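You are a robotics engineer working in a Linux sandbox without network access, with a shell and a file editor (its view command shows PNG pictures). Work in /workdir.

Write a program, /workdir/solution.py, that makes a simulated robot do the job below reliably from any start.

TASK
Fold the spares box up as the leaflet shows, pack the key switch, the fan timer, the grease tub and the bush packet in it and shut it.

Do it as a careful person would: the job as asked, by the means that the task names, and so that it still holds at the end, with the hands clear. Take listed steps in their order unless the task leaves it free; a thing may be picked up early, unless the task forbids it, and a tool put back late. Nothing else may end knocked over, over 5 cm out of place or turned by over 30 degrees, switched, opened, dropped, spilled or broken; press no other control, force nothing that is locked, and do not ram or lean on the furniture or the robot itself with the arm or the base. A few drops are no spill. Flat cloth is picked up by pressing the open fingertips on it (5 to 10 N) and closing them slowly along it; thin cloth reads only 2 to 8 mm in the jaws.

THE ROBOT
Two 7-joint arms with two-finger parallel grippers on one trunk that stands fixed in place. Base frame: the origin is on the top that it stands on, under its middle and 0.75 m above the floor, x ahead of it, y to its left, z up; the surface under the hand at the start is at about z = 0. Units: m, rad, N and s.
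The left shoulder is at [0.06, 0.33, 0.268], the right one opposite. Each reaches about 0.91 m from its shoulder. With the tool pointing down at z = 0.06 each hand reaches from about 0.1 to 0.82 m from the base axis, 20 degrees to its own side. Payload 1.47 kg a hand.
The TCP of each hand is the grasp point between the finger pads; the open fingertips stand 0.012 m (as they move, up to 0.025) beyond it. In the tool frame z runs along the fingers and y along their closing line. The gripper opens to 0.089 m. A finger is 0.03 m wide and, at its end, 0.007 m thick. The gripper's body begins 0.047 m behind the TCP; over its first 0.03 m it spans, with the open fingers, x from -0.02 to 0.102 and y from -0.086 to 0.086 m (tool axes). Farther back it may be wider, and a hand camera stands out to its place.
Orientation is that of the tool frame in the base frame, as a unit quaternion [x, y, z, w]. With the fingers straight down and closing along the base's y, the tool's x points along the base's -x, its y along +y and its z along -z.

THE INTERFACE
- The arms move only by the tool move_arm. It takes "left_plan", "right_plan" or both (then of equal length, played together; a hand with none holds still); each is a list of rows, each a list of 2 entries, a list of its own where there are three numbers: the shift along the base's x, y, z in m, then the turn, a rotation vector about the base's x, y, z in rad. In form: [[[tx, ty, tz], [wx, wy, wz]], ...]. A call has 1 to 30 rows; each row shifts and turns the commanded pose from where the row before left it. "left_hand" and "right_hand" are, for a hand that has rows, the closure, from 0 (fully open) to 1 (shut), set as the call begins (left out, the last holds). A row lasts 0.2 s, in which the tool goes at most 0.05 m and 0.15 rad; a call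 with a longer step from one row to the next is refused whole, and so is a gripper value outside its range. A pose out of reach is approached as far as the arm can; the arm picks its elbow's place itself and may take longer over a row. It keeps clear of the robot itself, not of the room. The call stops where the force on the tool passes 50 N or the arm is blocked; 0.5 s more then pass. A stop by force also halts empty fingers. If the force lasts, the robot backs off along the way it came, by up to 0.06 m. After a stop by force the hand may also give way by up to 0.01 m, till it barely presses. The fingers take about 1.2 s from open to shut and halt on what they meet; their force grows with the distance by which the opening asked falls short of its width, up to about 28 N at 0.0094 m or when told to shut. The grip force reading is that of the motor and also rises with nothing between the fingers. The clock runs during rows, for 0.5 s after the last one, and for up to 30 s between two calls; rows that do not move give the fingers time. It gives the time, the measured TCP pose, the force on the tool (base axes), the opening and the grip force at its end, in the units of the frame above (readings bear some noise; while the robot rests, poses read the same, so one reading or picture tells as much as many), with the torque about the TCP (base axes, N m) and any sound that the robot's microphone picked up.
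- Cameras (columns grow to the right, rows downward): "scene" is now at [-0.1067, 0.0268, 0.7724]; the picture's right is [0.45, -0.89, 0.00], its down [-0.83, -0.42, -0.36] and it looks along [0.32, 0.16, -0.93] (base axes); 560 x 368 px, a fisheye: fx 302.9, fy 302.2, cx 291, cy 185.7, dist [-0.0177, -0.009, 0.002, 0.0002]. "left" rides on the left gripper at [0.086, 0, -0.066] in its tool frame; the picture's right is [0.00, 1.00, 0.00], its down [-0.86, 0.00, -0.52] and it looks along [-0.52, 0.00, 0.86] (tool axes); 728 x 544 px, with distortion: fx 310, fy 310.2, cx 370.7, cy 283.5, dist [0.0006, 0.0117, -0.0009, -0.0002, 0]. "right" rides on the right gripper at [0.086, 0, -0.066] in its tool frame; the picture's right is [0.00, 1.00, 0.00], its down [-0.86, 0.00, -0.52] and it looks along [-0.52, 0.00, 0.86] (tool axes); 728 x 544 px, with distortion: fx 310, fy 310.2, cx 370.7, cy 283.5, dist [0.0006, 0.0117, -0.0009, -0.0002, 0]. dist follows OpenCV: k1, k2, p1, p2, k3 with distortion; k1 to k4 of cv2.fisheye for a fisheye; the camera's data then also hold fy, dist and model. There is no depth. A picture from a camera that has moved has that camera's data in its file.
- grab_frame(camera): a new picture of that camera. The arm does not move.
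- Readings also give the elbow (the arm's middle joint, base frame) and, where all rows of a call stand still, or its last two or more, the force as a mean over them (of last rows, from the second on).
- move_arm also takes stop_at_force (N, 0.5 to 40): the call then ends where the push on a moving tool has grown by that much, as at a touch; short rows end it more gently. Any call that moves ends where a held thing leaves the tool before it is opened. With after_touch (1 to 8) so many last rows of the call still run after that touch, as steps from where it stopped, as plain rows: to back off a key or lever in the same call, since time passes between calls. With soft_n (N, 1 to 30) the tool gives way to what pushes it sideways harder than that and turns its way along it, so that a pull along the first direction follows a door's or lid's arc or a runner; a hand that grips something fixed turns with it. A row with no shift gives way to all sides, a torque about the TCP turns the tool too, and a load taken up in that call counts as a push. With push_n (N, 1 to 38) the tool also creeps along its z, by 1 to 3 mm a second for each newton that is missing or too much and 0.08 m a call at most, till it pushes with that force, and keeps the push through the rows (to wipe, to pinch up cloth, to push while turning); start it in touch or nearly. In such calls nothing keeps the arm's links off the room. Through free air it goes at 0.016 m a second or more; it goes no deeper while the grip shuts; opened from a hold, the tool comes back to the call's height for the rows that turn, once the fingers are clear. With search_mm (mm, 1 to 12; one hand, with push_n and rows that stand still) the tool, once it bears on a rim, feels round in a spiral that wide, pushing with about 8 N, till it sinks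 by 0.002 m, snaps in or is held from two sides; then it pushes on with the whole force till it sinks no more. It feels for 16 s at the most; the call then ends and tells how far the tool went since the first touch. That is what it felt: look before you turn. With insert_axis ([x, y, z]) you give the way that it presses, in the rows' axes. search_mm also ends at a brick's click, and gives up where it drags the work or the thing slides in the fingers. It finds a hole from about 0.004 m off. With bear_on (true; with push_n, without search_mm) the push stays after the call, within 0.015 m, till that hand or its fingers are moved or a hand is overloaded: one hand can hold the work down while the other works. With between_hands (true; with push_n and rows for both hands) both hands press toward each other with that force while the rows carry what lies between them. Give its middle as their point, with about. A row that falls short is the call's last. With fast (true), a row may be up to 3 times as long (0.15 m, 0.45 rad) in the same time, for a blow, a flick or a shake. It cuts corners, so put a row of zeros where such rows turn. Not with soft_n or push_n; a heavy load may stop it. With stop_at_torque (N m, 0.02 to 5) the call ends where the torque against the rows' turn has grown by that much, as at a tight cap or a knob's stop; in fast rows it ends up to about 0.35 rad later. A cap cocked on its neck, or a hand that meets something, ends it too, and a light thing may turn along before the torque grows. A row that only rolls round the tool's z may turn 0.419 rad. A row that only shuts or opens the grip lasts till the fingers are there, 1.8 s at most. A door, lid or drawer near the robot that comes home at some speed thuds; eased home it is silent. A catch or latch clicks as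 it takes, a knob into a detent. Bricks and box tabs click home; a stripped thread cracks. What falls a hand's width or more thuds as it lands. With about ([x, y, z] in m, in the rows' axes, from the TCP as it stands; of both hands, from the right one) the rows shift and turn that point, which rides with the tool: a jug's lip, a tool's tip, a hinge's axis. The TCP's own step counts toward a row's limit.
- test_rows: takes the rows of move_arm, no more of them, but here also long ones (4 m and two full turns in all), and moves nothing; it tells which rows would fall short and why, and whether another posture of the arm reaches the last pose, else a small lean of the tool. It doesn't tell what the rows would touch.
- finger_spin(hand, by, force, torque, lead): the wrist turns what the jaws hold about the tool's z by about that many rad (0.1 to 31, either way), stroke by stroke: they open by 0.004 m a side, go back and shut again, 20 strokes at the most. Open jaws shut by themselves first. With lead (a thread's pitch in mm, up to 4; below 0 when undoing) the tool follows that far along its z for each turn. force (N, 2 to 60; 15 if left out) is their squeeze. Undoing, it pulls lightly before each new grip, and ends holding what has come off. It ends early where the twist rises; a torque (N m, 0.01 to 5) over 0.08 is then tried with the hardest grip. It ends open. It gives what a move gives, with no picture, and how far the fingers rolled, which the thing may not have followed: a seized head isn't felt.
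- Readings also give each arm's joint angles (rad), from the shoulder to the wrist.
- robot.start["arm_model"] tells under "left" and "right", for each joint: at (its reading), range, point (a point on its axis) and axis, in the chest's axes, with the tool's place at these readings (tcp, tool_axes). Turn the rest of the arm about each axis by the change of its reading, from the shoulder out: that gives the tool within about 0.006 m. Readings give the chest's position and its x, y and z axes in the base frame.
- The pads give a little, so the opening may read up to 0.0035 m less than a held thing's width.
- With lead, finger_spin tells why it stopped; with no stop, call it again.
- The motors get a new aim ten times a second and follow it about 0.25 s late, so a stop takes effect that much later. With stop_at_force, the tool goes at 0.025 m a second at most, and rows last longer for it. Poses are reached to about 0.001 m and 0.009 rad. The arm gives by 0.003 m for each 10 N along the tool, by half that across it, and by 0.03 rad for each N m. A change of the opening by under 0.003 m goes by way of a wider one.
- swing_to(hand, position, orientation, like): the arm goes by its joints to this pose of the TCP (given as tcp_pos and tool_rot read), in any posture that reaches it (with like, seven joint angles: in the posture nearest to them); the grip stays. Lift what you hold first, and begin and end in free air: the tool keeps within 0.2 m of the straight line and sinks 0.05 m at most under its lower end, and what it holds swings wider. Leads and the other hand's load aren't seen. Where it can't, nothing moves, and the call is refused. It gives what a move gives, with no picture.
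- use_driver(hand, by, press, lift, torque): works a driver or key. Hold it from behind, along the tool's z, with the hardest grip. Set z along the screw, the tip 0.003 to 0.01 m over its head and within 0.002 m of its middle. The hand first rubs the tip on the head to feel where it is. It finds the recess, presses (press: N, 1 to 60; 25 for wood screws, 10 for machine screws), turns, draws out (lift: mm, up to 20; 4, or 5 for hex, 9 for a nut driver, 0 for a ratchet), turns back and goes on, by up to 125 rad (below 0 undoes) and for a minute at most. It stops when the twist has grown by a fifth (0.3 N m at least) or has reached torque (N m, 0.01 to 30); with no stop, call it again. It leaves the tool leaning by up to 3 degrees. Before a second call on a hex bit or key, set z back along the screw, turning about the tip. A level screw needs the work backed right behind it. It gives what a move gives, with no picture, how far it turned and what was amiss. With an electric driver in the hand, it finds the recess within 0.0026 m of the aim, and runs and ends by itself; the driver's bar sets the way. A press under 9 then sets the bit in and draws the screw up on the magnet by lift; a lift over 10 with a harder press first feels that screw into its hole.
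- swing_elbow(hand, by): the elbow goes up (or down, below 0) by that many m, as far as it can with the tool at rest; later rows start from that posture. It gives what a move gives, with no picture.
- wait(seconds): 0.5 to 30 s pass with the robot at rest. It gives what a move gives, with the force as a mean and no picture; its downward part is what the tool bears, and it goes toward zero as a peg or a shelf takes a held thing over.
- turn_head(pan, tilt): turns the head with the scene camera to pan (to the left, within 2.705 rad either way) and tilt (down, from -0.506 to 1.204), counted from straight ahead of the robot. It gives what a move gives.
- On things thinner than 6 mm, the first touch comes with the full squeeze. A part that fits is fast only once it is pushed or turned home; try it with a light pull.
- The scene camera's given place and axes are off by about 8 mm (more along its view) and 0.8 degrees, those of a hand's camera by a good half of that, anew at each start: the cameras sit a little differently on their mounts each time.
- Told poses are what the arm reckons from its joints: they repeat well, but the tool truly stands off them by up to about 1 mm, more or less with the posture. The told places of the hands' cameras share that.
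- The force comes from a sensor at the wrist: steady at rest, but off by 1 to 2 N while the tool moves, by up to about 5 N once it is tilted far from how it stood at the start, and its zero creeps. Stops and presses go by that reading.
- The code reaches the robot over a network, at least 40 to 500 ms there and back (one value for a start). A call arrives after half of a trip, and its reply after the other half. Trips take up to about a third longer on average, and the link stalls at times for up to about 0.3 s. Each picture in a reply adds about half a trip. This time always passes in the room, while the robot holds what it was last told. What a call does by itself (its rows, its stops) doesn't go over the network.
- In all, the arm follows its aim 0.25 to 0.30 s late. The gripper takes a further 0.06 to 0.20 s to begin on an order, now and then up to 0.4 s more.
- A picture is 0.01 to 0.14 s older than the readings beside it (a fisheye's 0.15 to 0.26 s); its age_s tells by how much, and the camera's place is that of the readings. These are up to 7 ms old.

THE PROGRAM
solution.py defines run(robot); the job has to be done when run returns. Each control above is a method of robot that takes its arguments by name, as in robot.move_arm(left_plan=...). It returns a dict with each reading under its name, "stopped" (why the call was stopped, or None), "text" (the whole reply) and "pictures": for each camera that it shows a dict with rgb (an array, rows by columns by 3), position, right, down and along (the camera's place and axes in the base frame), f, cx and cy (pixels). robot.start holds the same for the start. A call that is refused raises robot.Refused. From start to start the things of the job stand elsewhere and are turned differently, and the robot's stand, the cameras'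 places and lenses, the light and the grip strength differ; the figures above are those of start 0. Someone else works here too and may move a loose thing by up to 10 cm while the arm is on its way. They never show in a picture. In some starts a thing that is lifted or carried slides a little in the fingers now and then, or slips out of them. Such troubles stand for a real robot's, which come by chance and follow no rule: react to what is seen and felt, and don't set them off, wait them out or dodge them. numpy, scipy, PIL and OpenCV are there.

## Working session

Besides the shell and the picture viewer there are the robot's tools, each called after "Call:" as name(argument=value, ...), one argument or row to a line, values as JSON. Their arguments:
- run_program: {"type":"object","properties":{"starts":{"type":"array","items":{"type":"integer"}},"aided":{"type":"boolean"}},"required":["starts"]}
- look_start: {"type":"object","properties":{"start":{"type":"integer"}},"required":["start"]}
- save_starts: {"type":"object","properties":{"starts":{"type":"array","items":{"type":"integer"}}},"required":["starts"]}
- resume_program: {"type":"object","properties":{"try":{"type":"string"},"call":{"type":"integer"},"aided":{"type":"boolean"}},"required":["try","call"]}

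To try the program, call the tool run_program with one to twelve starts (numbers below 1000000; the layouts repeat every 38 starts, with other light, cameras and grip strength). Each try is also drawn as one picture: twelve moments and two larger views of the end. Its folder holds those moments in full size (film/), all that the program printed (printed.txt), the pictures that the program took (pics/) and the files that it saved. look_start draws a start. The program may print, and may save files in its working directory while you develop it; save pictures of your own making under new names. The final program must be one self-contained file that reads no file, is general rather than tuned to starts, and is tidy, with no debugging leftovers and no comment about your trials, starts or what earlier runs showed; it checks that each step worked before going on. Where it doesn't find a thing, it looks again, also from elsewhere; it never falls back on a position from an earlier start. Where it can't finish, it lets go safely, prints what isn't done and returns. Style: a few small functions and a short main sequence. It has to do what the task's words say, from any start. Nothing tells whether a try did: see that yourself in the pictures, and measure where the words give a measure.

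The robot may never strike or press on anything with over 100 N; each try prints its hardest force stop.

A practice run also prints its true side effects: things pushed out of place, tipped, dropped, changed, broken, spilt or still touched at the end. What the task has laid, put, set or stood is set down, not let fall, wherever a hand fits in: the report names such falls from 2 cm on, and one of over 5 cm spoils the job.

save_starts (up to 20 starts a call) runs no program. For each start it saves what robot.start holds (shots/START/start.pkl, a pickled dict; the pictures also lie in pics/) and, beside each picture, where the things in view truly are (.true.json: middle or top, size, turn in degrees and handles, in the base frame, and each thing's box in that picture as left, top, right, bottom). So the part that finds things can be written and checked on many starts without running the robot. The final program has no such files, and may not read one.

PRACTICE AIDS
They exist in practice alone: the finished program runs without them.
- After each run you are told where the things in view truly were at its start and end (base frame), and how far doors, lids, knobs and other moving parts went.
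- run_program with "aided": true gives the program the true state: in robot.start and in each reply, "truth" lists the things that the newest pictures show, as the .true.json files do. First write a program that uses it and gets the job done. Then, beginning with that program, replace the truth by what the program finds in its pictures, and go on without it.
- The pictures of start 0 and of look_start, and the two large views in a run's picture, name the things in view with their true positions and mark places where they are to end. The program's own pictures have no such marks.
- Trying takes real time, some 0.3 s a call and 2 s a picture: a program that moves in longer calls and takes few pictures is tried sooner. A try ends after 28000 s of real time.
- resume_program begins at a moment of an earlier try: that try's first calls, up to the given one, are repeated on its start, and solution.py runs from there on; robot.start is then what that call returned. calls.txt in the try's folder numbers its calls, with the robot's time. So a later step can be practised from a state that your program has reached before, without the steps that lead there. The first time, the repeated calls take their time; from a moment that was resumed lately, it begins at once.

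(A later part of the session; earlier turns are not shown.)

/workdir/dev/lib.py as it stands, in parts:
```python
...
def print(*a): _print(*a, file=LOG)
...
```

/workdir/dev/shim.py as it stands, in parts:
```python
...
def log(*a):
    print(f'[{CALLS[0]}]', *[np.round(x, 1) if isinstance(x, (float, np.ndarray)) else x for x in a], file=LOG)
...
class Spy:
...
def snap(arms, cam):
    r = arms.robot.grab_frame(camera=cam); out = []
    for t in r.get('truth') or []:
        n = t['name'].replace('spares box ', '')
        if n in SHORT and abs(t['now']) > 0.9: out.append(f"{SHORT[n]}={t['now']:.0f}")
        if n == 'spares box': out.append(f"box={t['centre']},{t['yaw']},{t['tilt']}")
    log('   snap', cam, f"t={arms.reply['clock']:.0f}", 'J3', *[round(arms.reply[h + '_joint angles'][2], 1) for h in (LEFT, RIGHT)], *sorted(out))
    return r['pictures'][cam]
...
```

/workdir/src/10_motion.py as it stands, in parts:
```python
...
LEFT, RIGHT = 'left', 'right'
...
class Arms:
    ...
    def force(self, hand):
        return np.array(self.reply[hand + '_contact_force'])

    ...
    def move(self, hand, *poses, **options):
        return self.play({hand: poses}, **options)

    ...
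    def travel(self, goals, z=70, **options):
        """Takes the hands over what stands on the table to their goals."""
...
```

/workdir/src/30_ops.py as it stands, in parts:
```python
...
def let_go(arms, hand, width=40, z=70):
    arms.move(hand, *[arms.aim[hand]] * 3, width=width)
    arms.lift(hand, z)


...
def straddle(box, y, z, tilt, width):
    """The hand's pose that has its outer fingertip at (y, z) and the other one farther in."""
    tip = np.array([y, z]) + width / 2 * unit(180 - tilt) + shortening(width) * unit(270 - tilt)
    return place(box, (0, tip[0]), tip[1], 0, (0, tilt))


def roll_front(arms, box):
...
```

```bash
cd /workdir && ls && cat src/10_motion.py && cat src/30_ops.py
```

```text
dev
pics
runs
shots
solution.py
src
start0
import cv2
import numpy as np
from scipy.spatial.transform import Rotation

LEFT, RIGHT = 'left', 'right'
TIP = 24.0
HALF_FINGER = 15.4
STILL = [[0, 0, 0], [0, 0, 0]]


class Unfinished(Exception):
    """A step of the job could not be done."""


def unit(degrees):
    return np.array([np.cos(np.radians(degrees)), np.sin(np.radians(degrees))])


def turned(points, degrees):
    c, s = unit(degrees)
    return np.asarray(points, float) @ np.array([[c, s], [-s, c]])


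def lean_turn(lean):
    return Rotation.from_rotvec([-lean[1], lean[0], 0], degrees=True)


def attitude(pose):
    return lean_turn(pose[4:]) * Rotation.from_euler('xz', [180, pose[3]], degrees=True)


def tcp(pose):
    return (pose[:3] - attitude(pose).apply([0, 0, TIP])) / 1000


def place(frame, xy, z, azimuth, lean=(0, 0)):
    """A hand pose given in a frame (x, y, yaw) on the table."""
    return np.array([*(frame[:2] + turned(xy, frame[2])), z, azimuth + frame[2], *turned(lean, frame[2])])


def shortening(width):
    """How far fingers opened to this width end short of shut ones."""
    return 54.2 - np.sqrt(55 ** 2 - (width / 2 - 9) ** 2)


class Arms:
    def __init__(self, robot):
        self.robot = robot
        self.reply = dict(robot.start)
        self.aim = {hand: self.pose(hand) for hand in (LEFT, RIGHT)}

    def pose(self, hand):
        rotation = Rotation.from_quat(self.reply[hand + '_tool_rot'])
        down = rotation.apply([0, 0, 1])
        slant = np.hypot(down[0], down[1]) + 1e-9
        lean = -down[:2] / slant * np.degrees(np.arctan2(slant, -down[2]))
        x = (lean_turn(lean).inv() * rotation).apply([1, 0, 0])
        least = -225 if hand == LEFT else -135
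        azimuth = (np.degrees(np.arctan2(x[1], x[0])) - least) % 360 + least
        return np.array([*(1000 * np.array(self.reply[hand + '_tcp_pos']) + TIP * down), azimuth, *lean])

    def force(self, hand):
        return np.array(self.reply[hand + '_contact_force'])

    def width(self, hand):
        return 1000 * self.reply[hand + '_width']

    def rows(self, hand, poses, step):
        line = [self.aim[hand]]
        for pose in poses:
            span = pose - line[-1]
            count = int(max(np.linalg.norm(span[:3]) / step, np.linalg.norm(span[3:]) / 8)) + 1
            line += list(np.linspace(line[-1], pose, count + 1)[1:])
        return [[(tcp(b) - tcp(a)).tolist(), (attitude(b) * attitude(a).inv()).as_rotvec().tolist()]
                for a, b in zip(line, line[1:])]

    def play(self, paths, step=44, width=None, **options):
        """Moves the hands along their paths together; tells whether they got to the end."""
        rows = {hand: self.rows(hand, poses, step) for hand, poses in paths.items()}
        length = max(map(len, rows.values()))
        if width is not None:
            options.update({hand + '_hand': float(np.clip(1 - width / 89, 0, 1)) for hand in paths})
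        for first in range(0, length, 30):
            plans = {hand + '_plan': (r + [STILL] * (length - len(r)))[first:first + 30] for hand, r in rows.items()}
            self.reply.update(self.robot.move_arm(**plans, **options))
            short = bool(self.reply['stopped']) or 'out of reach' in self.reply['text']
            if short:
                break
        for hand, poses in paths.items():
            self.aim[hand] = self.pose(hand) if short or 'push_n' in options else poses[-1]
        return not short

    def move(self, hand, *poses, **options):
        return self.play({hand: poses}, **options)

    def touch(self, hand, pose, force=2.0, step=3):
        """Goes toward the pose till the hand meets something; tells whether it did."""
        self.move(hand, pose, step=step, stop_at_force=force)
        return bool(self.reply['stopped'])

    def raised(self, hand, z):
        pose = self.aim[hand].copy()
        pose[2] = max(pose[2], z)
        return pose

    def over(self, hand, pose, z):
        """The way to a pose from above, crossing at height z or more."""
        above = pose.copy()
        above[2] = max(pose[2], z)
        return [self.raised(hand, z), above, pose]

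    def travel(self, goals, z=70, **options):
        """Takes the hands over what stands on the table to their goals."""
        for _ in range(3):
            arrived = self.play({hand: self.over(hand, pose, z) for hand, pose in goals.items()}, **options)
            self.aim.update({hand: self.pose(hand) for hand in goals})
            if arrived and self.play({hand: [pose] for hand, pose in goals.items()}):
                return
        raise Unfinished('a hand did not get to its place')

    def lift(self, hand, z=70):
        for _ in range(3):
            if self.move(hand, self.raised(hand, z)):
                break
        self.aim[hand] = self.pose(hand)

    def straighten(self, hand):
        """Brings the elbow straight over the line from the shoulder to the hand."""
        pose, side = self.pose(hand), -1 if hand == LEFT else 1
        heading = side * np.arctan2(pose[1] + side * 330, pose[0] - 60)
        self.reply.update(self.robot.swing_to(
            hand=hand, position=self.reply[hand + '_tcp_pos'], orientation=self.reply[hand + '_tool_rot'],
            like=[heading, 0, 0, 2.7, 0, 0.8, heading - side * np.radians(pose[3])]))
        self.aim[hand] = self.pose(hand)

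    def bear(self, hand, force):
        """Presses straight down, and keeps pressing till that hand is moved again."""
        self.move(hand, *[self.aim[hand]] * 5, push_n=force, bear_on=True)


def crease(arms, box, hand, hinge, outward, length, azimuth, preload, angle, lean=(0, 0)):
    """Lifts a flat flap by its edge and folds it over to the angle."""
    def at(r, z):
        return place(box, hinge + (r + HALF_FINGER) * unit(outward), z, azimuth, lean)

    def reach():
        return (turned(arms.pose(hand)[:2] - box[:2], -box[2]) - hinge) @ unit(outward) - HALF_FINGER

    def push():
        return arms.force(hand)[:2] @ unit(outward + box[2])

    def behind(a):
        c, s = unit(a)
        return at(root + (length - 9) * c + 1.5 * s, table + 1 + (length - 9) * s - 1.5 * c)

    for wanted in (preload, preload + 1.5, preload + 3):
        arms.travel({hand: at(length + 7, 7)}, width=0)
        if not arms.touch(hand, at(length + 7, -5)):
            continue
        table = arms.pose(hand)[2]
        arms.move(hand, at(length + 7, table + 0.2))
        if not arms.touch(hand, at(length - 9, table + 0.2), step=2):
            continue
        edge = reach()
        arms.move(hand, *[at(edge + 1, table - 1.5)] * 2, at(edge - 4, table - 2.2), step=2.5)
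        squeeze = np.clip(4 * wanted / max(push(), 1), 3, 11)
        root = edge - length
        log('edge', table, root, push(), squeeze)
        arc = [at(root + (length - squeeze) * unit(a)[0], table - 1 + (length - squeeze) * unit(a)[1])
               for a in np.arange(3, 52, 3)]
        arms.move(hand, at(edge - squeeze, table - 2.5), *arc, behind(56), behind(65), step=6)
        log('lifted', arms.force(hand))
        if push() > 1:
            break
    else:
        raise Unfinished('a flap could not be lifted')
    if length < 50:
        arms.move(hand, *[behind(a) for a in np.linspace(75, angle, 9)], step=12)
        log('folded', arms.force(hand))
        snap(arms, hand)
        arms.move(hand, *[behind(a) for a in np.linspace(angle, 90, 5)], at(length / 2, length), step=12)
    else:
        arms.move(hand, *[behind(a) for a in np.linspace(75, angle, 4)], step=10)
        log('folded', arms.force(hand)); snap(arms, RIGHT)
        arms.move(hand, behind(70), at(length, length), step=15)


def hold(arms, box, hand, xy, azimuth, force=37, lean=(0, 0)):
    arms.travel({hand: place(box, xy, 7, azimuth, lean)}, width=0)
    arms.bear(hand, force)


def pinch(arms, hand, pose, width=50):
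    arms.travel({hand: pose}, width=width)
    arms.move(hand, *[pose] * 4, width=0)
    log('pinch', arms.width(hand), arms.force(hand))


def let_go(arms, hand, width=40, z=70):
    arms.move(hand, *[arms.aim[hand]] * 3, width=width)
    arms.lift(hand, z)


def fold_ear(arms, box, hand, sx, sy, lean, angle=140):
    azimuth = 70 * sy

    def at(a, gap=0.0):
        along, normal = unit(a)[::-1] * [-sx, sy], unit(a) * [sx, sy]
        bulk = np.abs(turned(normal, -azimuth)) @ [HALF_FINGER, 6]
        middle = np.array([86.5 * sx, 68 * sy]) + 34 * along + (bulk + 1.5 + gap) * normal
        return place(box, middle - 12 * np.tan(np.radians(lean)), 23, azimuth, lean)

    arms.travel({hand: at(0, 12)}, width=0)
    for a0 in range(0, angle, 35):
        arms.move(hand, *[at(a) for a in np.linspace(a0, a0 + 35, 4)], step=10)
        log('ear', a0 + 35, arms.force(hand))
    snap(arms, hand)
    arms.move(hand, at(angle - 20), at(angle - 40), step=10)
    arms.lift(hand)
    snap(arms, hand)


def straddle(box, y, z, tilt, width):
    """The hand's pose that has its outer fingertip at (y, z) and the other one farther in."""
    tip = np.array([y, z]) + width / 2 * unit(180 - tilt) + shortening(width) * unit(270 - tilt)
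    return place(box, (0, tip[0]), tip[1], 0, (0, tilt))


def roll_front(arms, box):
    hand = LEFT
    arms.travel({hand: straddle(box, 190, 36, 35, 50)}, z=110, width=50)
    for y, z in ((150, 44), (120, 50), (100, 46), (85, 38), (74, 27)):
        arms.move(hand, straddle(box, y, z, 35, 50), step=8)
        log('roll', y, arms.force(hand)); snap(arms, RIGHT)
    for width in np.arange(45, 14, -5):
        share = (50 - width) / 35
        arms.move(hand, *[straddle(box, 73, 27 - 13 * share, 35 * (1 - share), width)] * 2, width=width)
        log('roll', width, arms.force(hand), arms.width(hand), arms.reply[hand + '_grip_force'])
        if width % 10 == 5: snap(arms, RIGHT)
    arms.move(hand, *[straddle(box, 73, 12, 0, 10)] * 4, width=0)
    log('shut', arms.force(hand), arms.width(hand), arms.reply[hand + '_grip_force']); snap(arms, RIGHT)


def drag(arms, box, goal, hand, azimuth):
    z = -shortening(80)
    arms.travel({hand: place(box, (0, 0), z + 8, azimuth)}, width=80)
    arms.touch(hand, place(box, (0, 0), z - 4, azimuth))
    z = arms.pose(hand)[2] - 3
    arms.move(hand, place(box, (0, 0), z, azimuth))
    log('press', arms.force(hand), arms.pose(hand))
    arms.move(hand, place(goal, (0, 0), z, azimuth), step=4)
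    log('dragged', arms.force(hand), arms.pose(hand))
    arms.lift(hand)
```

```bash
cd /workdir && cat dev/shim.py dev/mk.sh dev/e8.py dev/e5.py; ls dev runs; ls runs/020_start2 runs/020_start2/pics
```

```text
# ---- development shim
np.set_printoptions(precision=1, suppress=True, linewidth=170)
LOG = open('log.txt', 'w', buffering=1)
CALLS = [0]
import json
RAW = open('raw.txt', 'w', buffering=1)
def log(*a):
    print(f'[{CALLS[0]}]', *[np.round(x, 1) if isinstance(x, (float, np.ndarray)) else x for x in a], file=LOG)
TRUTH = {}
class Spy:
    def __init__(s, r, first=0): s.r = r; s.start = r.start; s.Refused = r.Refused; CALLS[0] = first; s.note(r.start)
    def note(s, r):
        for t in r.get('truth') or []: TRUTH[t['name'].replace('spares box ', '')] = t
    def __getattr__(s, name):
        def f(**kw):
            r = getattr(s.r, name)(**kw); CALLS[0] += 1; s.note(r)
            print(json.dumps(dict({k: v for k, v in r.items() if k not in ('pictures', 'text', 'arm_model')}, call=CALLS[0], name=name, opts={k: v for k, v in kw.items() if 'plan' not in k}), default=lambda o: o.tolist()), file=RAW)
            if name != 'grab_frame':
                for l in r['text'].split('\n'):
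                    if l and not l.startswith(('clock', 'left_', 'right_', 'chest', 'head', 'left joints', 'right joints')) and 'changed by as much as was asked' not in l and 'stops so far' not in l: log('  >', l[:230])
            return r
        return f
SHORT = {'left side': 'Sf', 'right side': 'Sn', 'left front ear': 'FEf', 'right front ear': 'FEn', 'left back ear': 'BEf', 'right back ear': 'BEn', 'front wall': 'FW', 'wall top': 'WT', 'inner wall': 'IW',
         'back wall': 'BW', 'lid': 'LID', 'left lid wing': 'Wf', 'right lid wing': 'Wn', 'lid flap': 'TUCK'}
def snap(arms, cam):
    r = arms.robot.grab_frame(camera=cam); out = []
    for t in r.get('truth') or []:
        n = t['name'].replace('spares box ', '')
        if n in SHORT and abs(t['now']) > 0.9: out.append(f"{SHORT[n]}={t['now']:.0f}")
        if n == 'spares box': out.append(f"box={t['centre']},{t['yaw']},{t['tilt']}")
    log('   snap', cam, f"t={arms.reply['clock']:.0f}", 'J3', *[round(arms.reply[h + '_joint angles'][2], 1) for h in (LEFT, RIGHT)], *sorted(out))
    return r['pictures'][cam]
def true_box():
    t = TRUTH['spares box']
    return np.array([t['centre'][0] * 1000, t['centre'][1] * 1000, t['yaw'] % 360 - 180])
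PARK = {LEFT: np.array([300, 200, 150, 0, 0, 0.]), RIGHT: np.array([300, -420, 150, 0, 0, 0.])}
#!/bin/bash
cd /workdir; cat src/[0-8]*.py dev/shim.py dev/$1.py > solution.py; python3 -c "import ast;ast.parse(open('solution.py').read())"

def run(robot):
    arms = Arms(Spy(robot, 0)); A = np.array
    box = A([299, -194, -1.])
    hold(arms, box, RIGHT, (0, -45), -90, lean=(0, -10))
    crease(arms, box, LEFT, A([0, 71.5]), 90, 95.5, 90, 6.5, 95)
    snap(arms, RIGHT)
    roll_front(arms, box)
    let_go(arms, LEFT, 30); snap(arms, RIGHT); snap(arms, LEFT)

def run(robot):
    arms = Arms(Spy(robot)); A = np.array
    box = true_box()
    arms.play({LEFT: [A([330, 130, 200, -120, 0, 0.])], RIGHT: [A([300, -200, 200, 0, 0, 0.])]})
    for h in (LEFT, RIGHT): arms.straighten(h); log(str(arms.reply[h + '_joint angles']), arms.reply['clock'])
    drag(arms, box, A([295, -188, 0.]), RIGHT, 0)
    snap(arms, RIGHT); box = true_box()
    hold(arms, box, RIGHT, (-45, -45), -45)
    crease(arms, box, LEFT, A([86.5, 45]), 0, 44.5, -180, 9.5, 150)
    arms.lift(LEFT); snap(arms, LEFT)
    arms.travel({RIGHT: place(box, (-90, -20), 70, 0)})
    arms.travel({LEFT: place(box, (80, 70), 70, -90, (15, 5)), RIGHT: place(box, (-150, 30), 70, 90)})
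    arms.travel({LEFT: place(box, (80, 70), 70, 70, (15, 5)), RIGHT: place(box, (-150, 30), 70, 180)})
    box = true_box()
    hold(arms, box, LEFT, (35, 50), 70, lean=(15, 3))
    crease(arms, box, RIGHT, A([-86.5, 40]), 180, 44.5, 180, 9.5, 150)
    arms.lift(RIGHT); snap(arms, RIGHT)
    box = true_box()
    arms.travel({LEFT: place(box, (20, 100), 70, 70, (5, 12))})
    arms.travel({RIGHT: place(box, (-80, -100), 70, -70, (20, 0))})
    hold(arms, box, LEFT, (10, 55), 70, force=15, lean=(5, 12))
    fold_ear(arms, box, RIGHT, -1, -1, (24, -3))
    fold_ear(arms, box, RIGHT, 1, -1, (0, -5))
    arms.travel({LEFT: place(box, (60, 120), 70, 70), RIGHT: place(box, (0, -40), 70, -70, (0, -12))})
    hold(arms, box, RIGHT, (0, -40), -70, force=15, lean=(0, -12))
    fold_ear(arms, box, LEFT, 1, 1, (0, 8))
    fold_ear(arms, box, LEFT, -1, 1, (0, 8))
dev:
cam.py
dry.py
e1.py
e2.py
e3.py
e4.py
e5.py
e6.py
e7.py
e8.py
fk.py
kin.py
layouts.py
lib.py
mk.sh
mont.py
probe_data.py
shim.py

runs:
003_start0
004_start0
005_start0
006_start2
007_start2
007_start30
008_start30
009_start2
010_start2
011_start2
012_start16
013_start2
014_start2
015_start0
015_start2
015_start3
015_start8
016_start2
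017_start2
018_start2
019_start2
020_start2
runs/020_start2:
calls.txt
film
film.png
log.txt
pics
printed.txt
raw.txt
solution.py

runs/020_start2/pics:
148_left.json
148_left.png
162_right.json
162_right.png
164_right.json
164_right.png
168_right.json
168_right.png
170_right.json
170_right.png
173_right.json
173_right.png
175_right.json
175_right.png
177_right.json
177_right.png
179_right.json
179_right.png
182_right.json
182_right.png
186_right.json
186_right.png
189_right.json
189_right.png
191_right.json
191_right.png
194_right.json
194_right.png
195_left.json
195_left.png
```

```bash
cd /workdir && cat runs/020_start2/log.txt; cat dev/mont.py; cat dev/cam.py; python3 dev/mont.py 2>&1 | tail -3
```

```text
[9] edge 0.3 3.4 4.6 5.7
[10] lifted [0.  4.5 4.1]
[11] folded [0.3 1.9 0.5]
[12]    snap right t=207 J3 -0.4 -1.5 BEf=75 BEn=73 FEf=86 FEn=86 FW=82 IW=7 Sf=68 Sn=69 WT=17 box=[0.301, -0.193, 0.001],179.0,0
[14]    snap right t=210 J3 -0.5 -1.5 BEf=75 BEn=73 FEn=74 FW=39 IW=1 Sf=68 Sn=69 WT=8 box=[0.301, -0.193, 0.001],179.0,0
[17] roll 150 [-0.3  2.3  1.8]
[18]    snap right t=216 J3 -1.8 -1.5 BEf=75 BEn=73 FEf=76 FEn=74 FW=45 IW=2 Sf=68 Sn=69 WT=10 box=[0.301, -0.193, 0.001],179.0,0
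[19] roll 120 [-0.2  1.  -0.2]
[20]    snap right t=218 J3 -1.9 -1.5 BEf=75 BEn=73 FEf=76 FEn=74 FW=45 IW=1 Sf=68 Sn=69 WT=9 box=[0.302, -0.192, 0.001],179.0,0
[21] roll 100 [-0.6  1.7 -0.6]
[22]    snap right t=219 J3 -2.0 -1.5 BEf=75 BEn=73 FEf=76 FEn=76 FW=59 IW=1 Sf=68 Sn=68 WT=9 box=[0.302, -0.192, 0.001],179.0,0
[23] roll 85 [-0.2  2.9  0.8]
[24]    snap right t=223 J3 -1.8 -1.5 BEf=75 BEn=73 FEf=82 FEn=82 FW=73 IW=1 Sf=66 Sn=66 WT=8 box=[0.302, -0.192, 0.001],179.0,0
[25] roll 74 [0.2 4.5 1.9]
[26]    snap right t=224 J3 -1.9 -1.5 BEf=75 BEn=73 FEf=88 FEn=88 FW=87 IW=1 Sf=66 Sn=66 WT=8 box=[0.302, -0.192, 0.001],179.0,0
[27] roll 45 [0.  5.1 1. ] 46.0 2.5
[28]    snap right t=226 J3 -1.8 -1.5 BEf=75 BEn=73 FEf=89 FEn=89 FW=88 IW=-2 Sf=66 Sn=66 WT=5 box=[0.302, -0.192, 0.001],179.0,0
[29] roll 40 [-0.3  5.3  1.8] 40.7 2.5
[30] roll 35 [0.1 4.6 2.8] 35.6 2.3
[31]    snap right t=228 J3 -1.8 -1.5 BEf=75 BEn=73 FEf=92 FEn=92 FW=91 IW=-2 Sf=66 Sn=66 WT=5 box=[0.302, -0.192, 0.001],179.0,0
[32] roll 30 [-1.1  8.   4.9] 32.3 4.8
[33] roll 25 [-0.6  5.3  7.7] 25.5 2.9
[34]    snap right t=231 J3 -1.8 -1.5 BEf=75 BEn=73 FEf=95 FEn=95 FW=92 Sf=66 Sn=66 WT=7 box=[0.302, -0.192, 0.001],179.0,0
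[35] roll 20 [ 0.   6.3 11.7] 21.1 4.0
[36] roll 15 [ 1.1  6.  12.8] 16.7 4.0
[37]    snap right t=234 J3 -1.6 -1.5 BEf=75 BEn=73 FEf=100 FEn=100 FW=94 IW=1 Sf=66 Sn=66 WT=9 box=[0.302, -0.192, 0.001],179.0,0
[38] shut [-1.1 16.4 19.5] 7.3 25.4
[39]    snap right t=235 J3 -1.6 -1.5 BEf=75 BEn=73 FEf=96 FEn=96 FW=93 IW=4 Sf=66 Sn=66 WT=4 box=[0.302, -0.193, 0.001],179.0,0
[42]    snap right t=240 J3 -1.5 -1.5 BEf=75 BEn=73 FEf=85 FEn=85 FW=80 IW=1 Sf=66 Sn=66 WT=9 box=[0.302, -0.192, 0.001],179.0,0
[43]    snap left t=240 J3 -1.5 -1.5 BEf=75 BEn=73 FEf=85 FEn=85 FW=80 IW=1 Sf=66 Sn=66 WT=9 box=[0.302, -0.192, 0.001],179.0,0
import sys
from PIL import Image, ImageDraw
def mont(files, out, cols=2, rot=0, scale=1.0, crop=None):
    ims=[Image.open(f).convert('RGB') for f in files]
    if crop: ims=[i.crop(crop) for i in ims]
    if rot: ims=[i.rotate(rot) for i in ims]
    ims=[i.resize((int(i.width*scale),int(i.height*scale)),Image.LANCZOS) for i in ims]
    w=max(i.width for i in ims); h=max(i.height for i in ims)
    W=Image.new('RGB',(w*cols,h*((len(ims)+cols-1)//cols)))
    for k,i in enumerate(ims):
        ImageDraw.Draw(i).text((3,3),files[k].split('/')[-1],fill=(255,255,0))
        W.paste(i,((k%cols)*w,(k//cols)*h))
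    W.save(out)
if __name__=='__main__':
    mont(sys.argv[5:],sys.argv[1],int(sys.argv[2]),int(sys.argv[3]),float(sys.argv[4]))
import json, numpy as np, cv2
from PIL import Image
def load(png):
    c=json.load(open(png[:-4]+'.json'))
    for k in ('position','right','down','along','dist'): c[k]=np.array(c[k],float)
    c['rgb']=np.array(Image.open(png).convert('RGB'))
    return c
def project(c,P):
    d=np.asarray(P,float)-c['position']
    x,y,z=d@c['right'],d@c['down'],d@c['along']
    k=c['dist']
    if c['model']=='fisheye':
        r=np.hypot(x,y)+1e-12; t=np.arctan2(r,z); t2=t*t
        s=t*(1+t2*(k[0]+t2*(k[1]+t2*(k[2]+t2*k[3]))))/r
        a,b=x*s,y*s
    else:
        z=np.maximum(z,1e-4)
        x,y=x/z,y/z; r2=x*x+y*y; s=1+r2*(k[0]+r2*(k[1]+r2*k[4]))
        a=x*s+2*k[2]*x*y+k[3]*(r2+2*x*x); b=y*s+k[2]*(r2+2*y*y)+2*k[3]*x*y
    return np.stack([c['f']*a+c['cx'],c['fy']*b+c['cy']],-1)
    mont(sys.argv[5:],sys.argv[1],int(sys.argv[2]),int(sys.argv[3]),float(sys.argv[4]))
                      ~~~~~~~~^^^
IndexError: list index out of range
```

View /workdir/runs/020_start2/film.png

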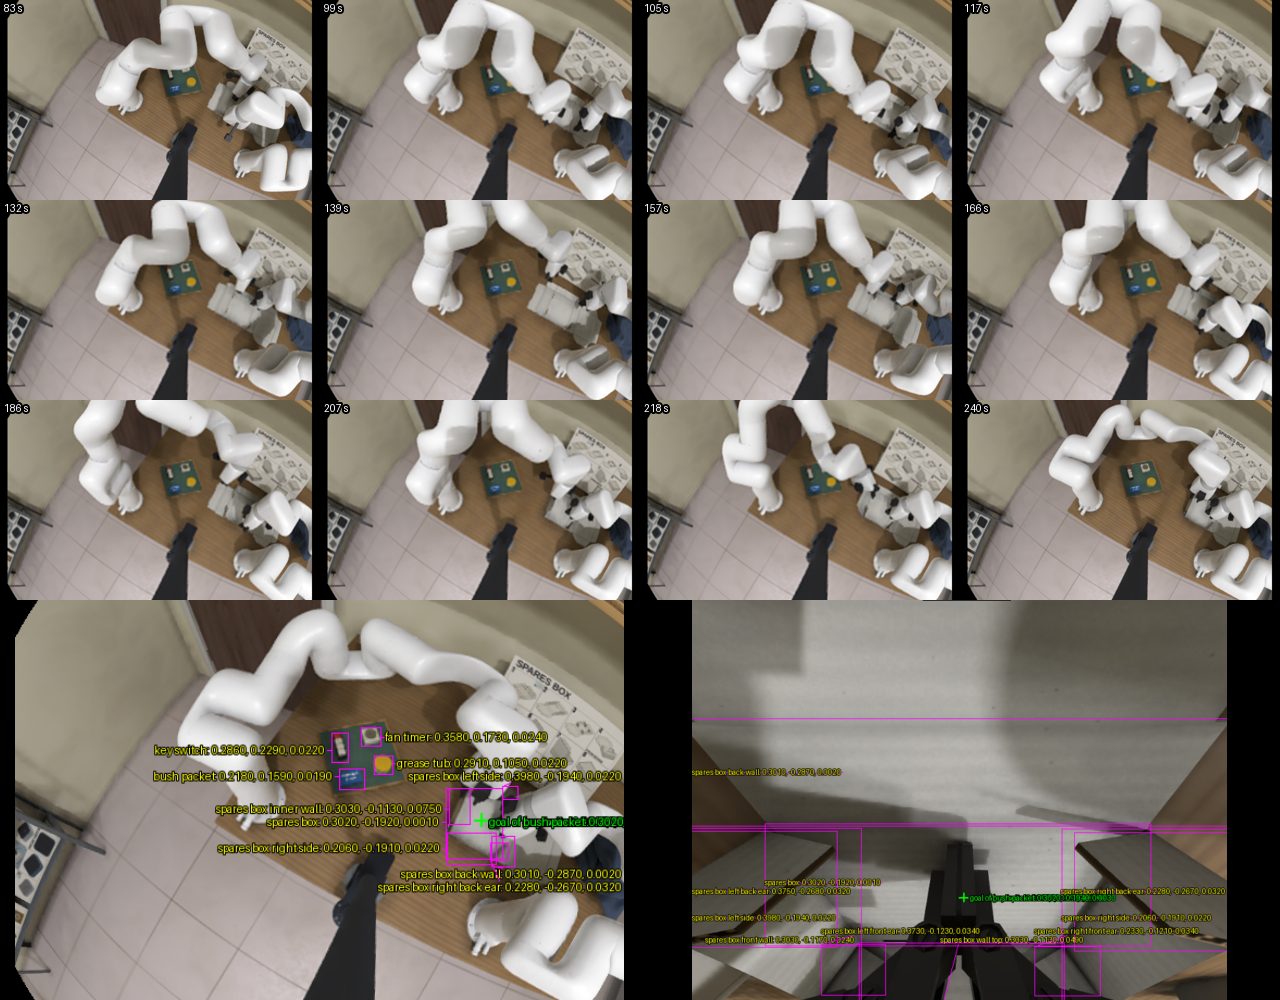

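```bash
cd /workdir && P=runs/020_start2/pics; python3 dev/mont.py /tmp/m.png 3 0 0.7 $P/162_right.png $P/164_right.png $P/168_right.png $P/173_right.png $P/194_right.png $P/195_left.png; ls runs/020_start2/film; python3 - <<'E'
import json
for l in open('/workdir/runs/020_start2/raw.txt'):
    r=json.loads(l)
    if r['name']=='move_arm': print(r['call'], r['left_tcp_pos'], r['left_tool_rot'], r['left_width'], r['left_contact_force'])
    elif r['call'] in (14,18,20,22):
        for t in r['truth']:
            if 'wall' in t['name']: print('   ',t)
E
```

```text
00_83s.png
01_99s.png
02_105s.png
03_117s.png
04_132s.png
05_139s.png
06_157s.png
07_166s.png
08_186s.png
09_207s.png
10_218s.png
11_240s.png
1 [0.3, -0.0446, 0.1739] [0.824, 0.566, -0.001, -0.003] 0.0 [0.1, 0.1, -0.4]
2 [0.3, -0.0446, 0.1738] [0.824, 0.566, -0.001, -0.003] 0.0 [0.1, 0.3, -0.3]
3 [0.3, -0.0444, 0.174] [0.824, 0.566, -0.001, -0.003] 0.0 [0.0, 0.2, -0.3]
4 [0.3031, -0.0037, 0.0317] [0.713, 0.701, 0.003, -0.003] 0.0 [-0.1, 0.3, -0.1]
5 [0.3009, -0.0051, 0.0308] [0.713, 0.701, 0.001, 0.003] 0.0 [0.0, 0.3, -0.3]
6 [0.3017, -0.0055, 0.0243] [0.713, 0.701, 0.002, 0.003] 0.0 [0.1, 0.3, -0.2]
7 [0.3021, -0.0035, 0.0247] [0.713, 0.701, -0.002, 0.002] 0.0 [0.0, 0.2, -0.3]
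8 [0.3024, -0.0081, 0.0245] [0.713, 0.702, -0.002, 0.002] 0.0 [-0.1, 0.3, -0.2]
9 [0.3027, -0.0113, 0.0245] [0.713, 0.702, -0.001, -0.002] 0.0 [-0.5, 4.6, 5.1]
10 [0.3024, -0.0654, 0.1047] [0.713, 0.701, -0.001, -0.001] 0.0 [0.0, 4.5, 4.1]
11 [0.3, -0.1103, 0.1119] [0.714, 0.7, 0.0, -0.001] 0.0 [0.3, 1.9, 0.5]
13 [0.3017, -0.012, 0.1192] [0.714, 0.7, -0.001, -0.001] 0.0 [-0.1, 0.2, -0.2]
    {'name': 'spares box back wall', 'centre': [0.3, -0.287, 0.001], 'moves': 'turns', 'axis': [-1.0, 0.01, 0.0], 'pivot': [0.3, -0.264, 0.001], 'now': 0.3, 'shut_open': [90.0, 0.0]}
    {'name': 'spares box inner wall', 'centre': [0.303, -0.067, 0.052], 'handles': [[0.303, -0.058, 0.062]], 'moves': 'turns', 'axis': [1.0, -0.01, 0.0], 'pivot': [0.303, -0.082, 0.035], 'now': 1.2, 'shut_open': [90.0, 0.0]}
    {'name': 'spares box wall top', 'centre': [0.303, -0.084, 0.033], 'moves': 'turns', 'axis': [1.0, -0.01, 0.0], 'pivot': [0.303, -0.086, 0.03], 'now': 8.4, 'shut_open': [90.0, 0.0]}
    {'name': 'spares box front wall', 'centre': [0.303, -0.103, 0.016], 'moves': 'turns', 'axis': [1.0, -0.01, 0.0], 'pivot': [0.302, -0.121, 0.002], 'now': 39.2, 'shut_open': [90.0, 0.0]}
15 [0.3025, -0.0116, 0.0683] [0.954, -0.009, -0.004, 0.301] 0.0499 [0.0, 0.3, -0.1]
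16 [0.3025, -0.0119, 0.0688] [0.954, -0.007, -0.002, 0.3] 0.0499 [-0.2, 0.3, 0.0]
17 [0.3011, -0.0516, 0.0778] [0.954, -0.008, 0.0, 0.299] 0.0519 [-0.3, 2.3, 1.8]
    {'name': 'spares box inner wall', 'centre': [0.303, -0.073, 0.058], 'handles': [[0.303, -0.066, 0.07]], 'moves': 'turns', 'axis': [1.0, -0.01, 0.0], 'pivot': [0.303, -0.085, 0.039], 'now': 2.0, 'shut_open': [90.0, 0.0]}
    {'name': 'spares box back wall', 'centre': [0.3, -0.287, 0.001], 'moves': 'turns', 'axis': [-1.0, 0.01, 0.0], 'pivot': [0.301, -0.264, 0.001], 'now': 0.3, 'shut_open': [90.0, 0.0]}
    {'name': 'spares box wall top', 'centre': [0.303, -0.087, 0.036], 'moves': 'turns', 'axis': [1.0, -0.01, 0.0], 'pivot': [0.303, -0.089, 0.034], 'now': 9.9, 'shut_open': [90.0, 0.0]}
    {'name': 'spares box front wall', 'centre': [0.303, -0.105, 0.018], 'moves': 'turns', 'axis': [1.0, -0.01, 0.0], 'pivot': [0.302, -0.121, 0.002], 'now': 45.3, 'shut_open': [90.0, 0.0]}
19 [0.301, -0.0819, 0.083] [0.954, -0.007, 0.001, 0.298] 0.0499 [-0.2, 1.0, -0.2]
    {'name': 'spares box inner wall', 'centre': [0.303, -0.072, 0.057], 'handles': [[0.303, -0.064, 0.068]], 'moves': 'turns', 'axis': [1.0, -0.01, 0.0], 'pivot': [0.303, -0.085, 0.039], 'now': 1.3, 'shut_open': [90.0, 0.0]}
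    {'name': 'spares box wall top', 'centre': [0.303, -0.087, 0.036], 'moves': 'turns', 'axis': [1.0, -0.01, 0.0], 'pivot': [0.303, -0.089, 0.033], 'now': 8.6, 'shut_open': [90.0, 0.0]}
    {'name': 'spares box back wall', 'centre': [0.3, -0.287, 0.001], 'moves': 'turns', 'axis': [-1.0, 0.01, 0.0], 'pivot': [0.301, -0.264, 0.001], 'now': 0.3, 'shut_open': [90.0, 0.0]}
    {'name': 'spares box front wall', 'centre': [0.303, -0.105, 0.018], 'moves': 'turns', 'axis': [1.0, -0.01, 0.0], 'pivot': [0.302, -0.121, 0.002], 'now': 44.7, 'shut_open': [90.0, 0.0]}
21 [0.3009, -0.1018, 0.0789] [0.955, -0.008, 0.0, 0.297] 0.0504 [-0.6, 1.7, -0.6]
    {'name': 'spares box inner wall', 'centre': [0.303, -0.088, 0.067], 'handles': [[0.303, -0.083, 0.081]], 'moves': 'turns', 'axis': [1.0, -0.01, 0.0], 'pivot': [0.303, -0.095, 0.047], 'now': 1.3, 'shut_open': [90.0, 0.0]}
    {'name': 'spares box wall top', 'centre': [0.303, -0.097, 0.044], 'moves': 'turns', 'axis': [1.0, -0.01, 0.0], 'pivot': [0.303, -0.098, 0.04], 'now': 8.6, 'shut_open': [90.0, 0.0]}
    {'name': 'spares box back wall', 'centre': [0.3, -0.287, 0.001], 'moves': 'turns', 'axis': [-1.0, 0.01, 0.0], 'pivot': [0.301, -0.264, 0.001], 'now': 0.3, 'shut_open': [90.0, 0.0]}
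    {'name': 'spares box front wall', 'centre': [0.303, -0.109, 0.021], 'moves': 'turns', 'axis': [1.0, -0.01, 0.0], 'pivot': [0.303, -0.121, 0.002], 'now': 59.4, 'shut_open': [90.0, 0.0]}
23 [0.3007, -0.1164, 0.0709] [0.955, -0.008, 0.001, 0.298] 0.0504 [-0.2, 2.9, 0.8]
25 [0.3002, -0.1272, 0.0603] [0.955, -0.008, 0.0, 0.297] 0.0508 [0.2, 4.5, 1.9]
27 [0.3005, -0.1286, 0.0565] [0.967, -0.006, -0.001, 0.253] 0.046 [0.0, 5.1, 1.0]
29 [0.3003, -0.1289, 0.0542] [0.977, -0.007, 0.0, 0.211] 0.0407 [-0.3, 5.3, 1.8]
30 [0.3001, -0.129, 0.0516] [0.985, -0.007, 0.001, 0.17] 0.0356 [0.1, 4.6, 2.8]
32 [0.3003, -0.1287, 0.0483] [0.992, -0.01, 0.0, 0.125] 0.0323 [-1.1, 8.0, 4.9]
33 [0.3002, -0.1292, 0.0481] [0.996, -0.008, -0.001, 0.085] 0.0255 [-0.6, 5.3, 7.7]
35 [0.3001, -0.1296, 0.0473] [0.999, -0.007, 0.0, 0.042] 0.0211 [0.0, 6.3, 11.7]
36 [0.3005, -0.1289, 0.0475] [1.0, -0.009, 0.002, 0.019] 0.0167 [1.1, 6.0, 12.8]
38 [0.3006, -0.1238, 0.0477] [1.0, -0.008, 0.001, 0.01] 0.0073 [-1.1, 16.4, 19.5]
40 [0.3005, -0.1206, 0.0487] [1.0, -0.008, -0.001, 0.006] 0.0299 [0.1, 0.8, 2.3]
41 [0.2999, -0.1259, 0.095] [1.0, -0.008, 0.0, 0.017] 0.0299 [-0.1, 1.3, -1.0]
```

View /tmp/m.png

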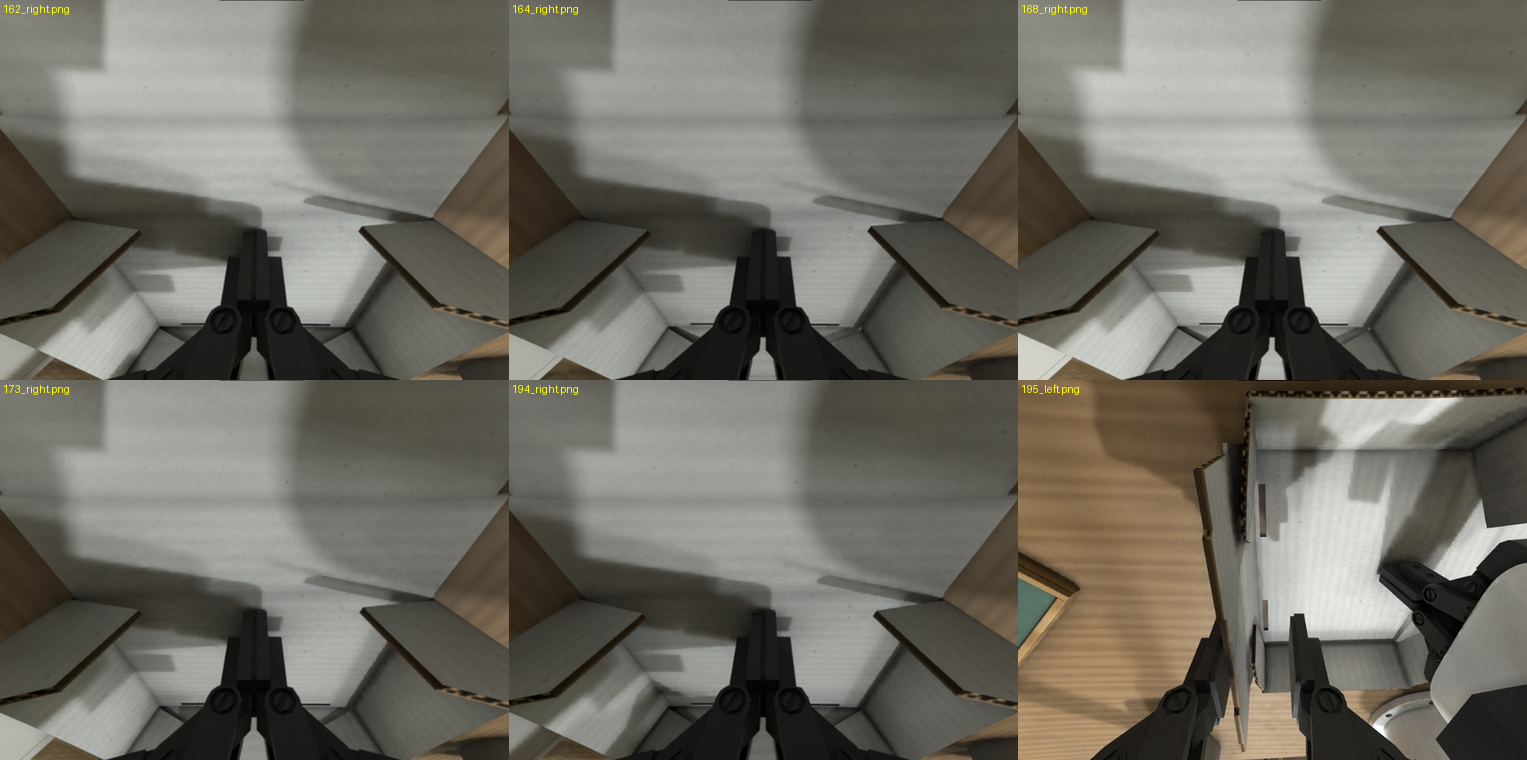

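```bash
cd /workdir && python3 - <<'E'
import re
s=open('src/30_ops.py').read()
a=s.index('def roll_front'); b=s.index('def drag')
s=s[:a]+'''def roll_front(arms, box):
    hand = LEFT
    arms.travel({hand: straddle(box, 215, 19, 35, 50)}, z=100, width=50)
    for y, z in ((166, 21), (145, 36), (126, 44), (108, 46), (93, 39), (83, 30), (75, 25)):
        arms.move(hand, straddle(box, y, z, 35, 50), step=8)
        log('roll', y, arms.force(hand)); snap(arms, LEFT)
    for width in np.arange(45, 14, -5):
        share = (50 - width) / 35
        arms.move(hand, *[straddle(box, 73, 25 - 11 * share, 35 * (1 - share), width)] * 2, width=width)
        log('roll', width, arms.force(hand), arms.width(hand), arms.reply[hand + '_grip_force'])
        snap(arms, LEFT)
    arms.move(hand, *[straddle(box, 73, 12, 0, 10)] * 4, width=0)
    log('shut', arms.force(hand), arms.width(hand), arms.reply[hand + '_grip_force']); snap(arms, LEFT)


'''+s[b:]
open('src/30_ops.py','w').write(s)
E
cat > dev/e9.py <<'E'

def run(robot):
    arms = Arms(Spy(robot, 0)); A = np.array
    box = A([301, -193, -1.])
    roll_front(arms, box)
    let_go(arms, LEFT, 30); snap(arms, RIGHT); snap(arms, LEFT)
E
bash dev/mk.sh e9; sed -n 125,140p runs/020_start2/calls.txt; grep -n "folded" -A1 runs/018_start2/log.txt
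```

```text
125 196.2 s move_arm
126 197.7 s move_arm
127 199.4 s move_arm
128 204.8 s move_arm
129 207.1 s move_arm
130 207.2 s grab_frame
131 209.5 s move_arm
132 209.7 s grab_frame
133 213.6 s move_arm
134 214.4 s move_arm
135 216.3 s move_arm
136 216.4 s grab_frame
137 218.0 s move_arm
138 218.1 s grab_frame
139 219.4 s move_arm
140 219.6 s grab_frame
9:[22] folded [3.7 1.5 8.1]
10-[23]    snap left t=42 J3 0.2 0.3 BEf=-4 FEf=-4 Sf=137 box=[0.294, -0.189, 0.001],179.0,0
--
14:[43] folded [-6.9 -1.6 10. ]
15-[44]    snap right t=80 J3 -0.4 -1.4 BEn=-11 FEn=-11 Sf=71 Sn=140 box=[0.298, -0.193, 0.002],179.0,0
```

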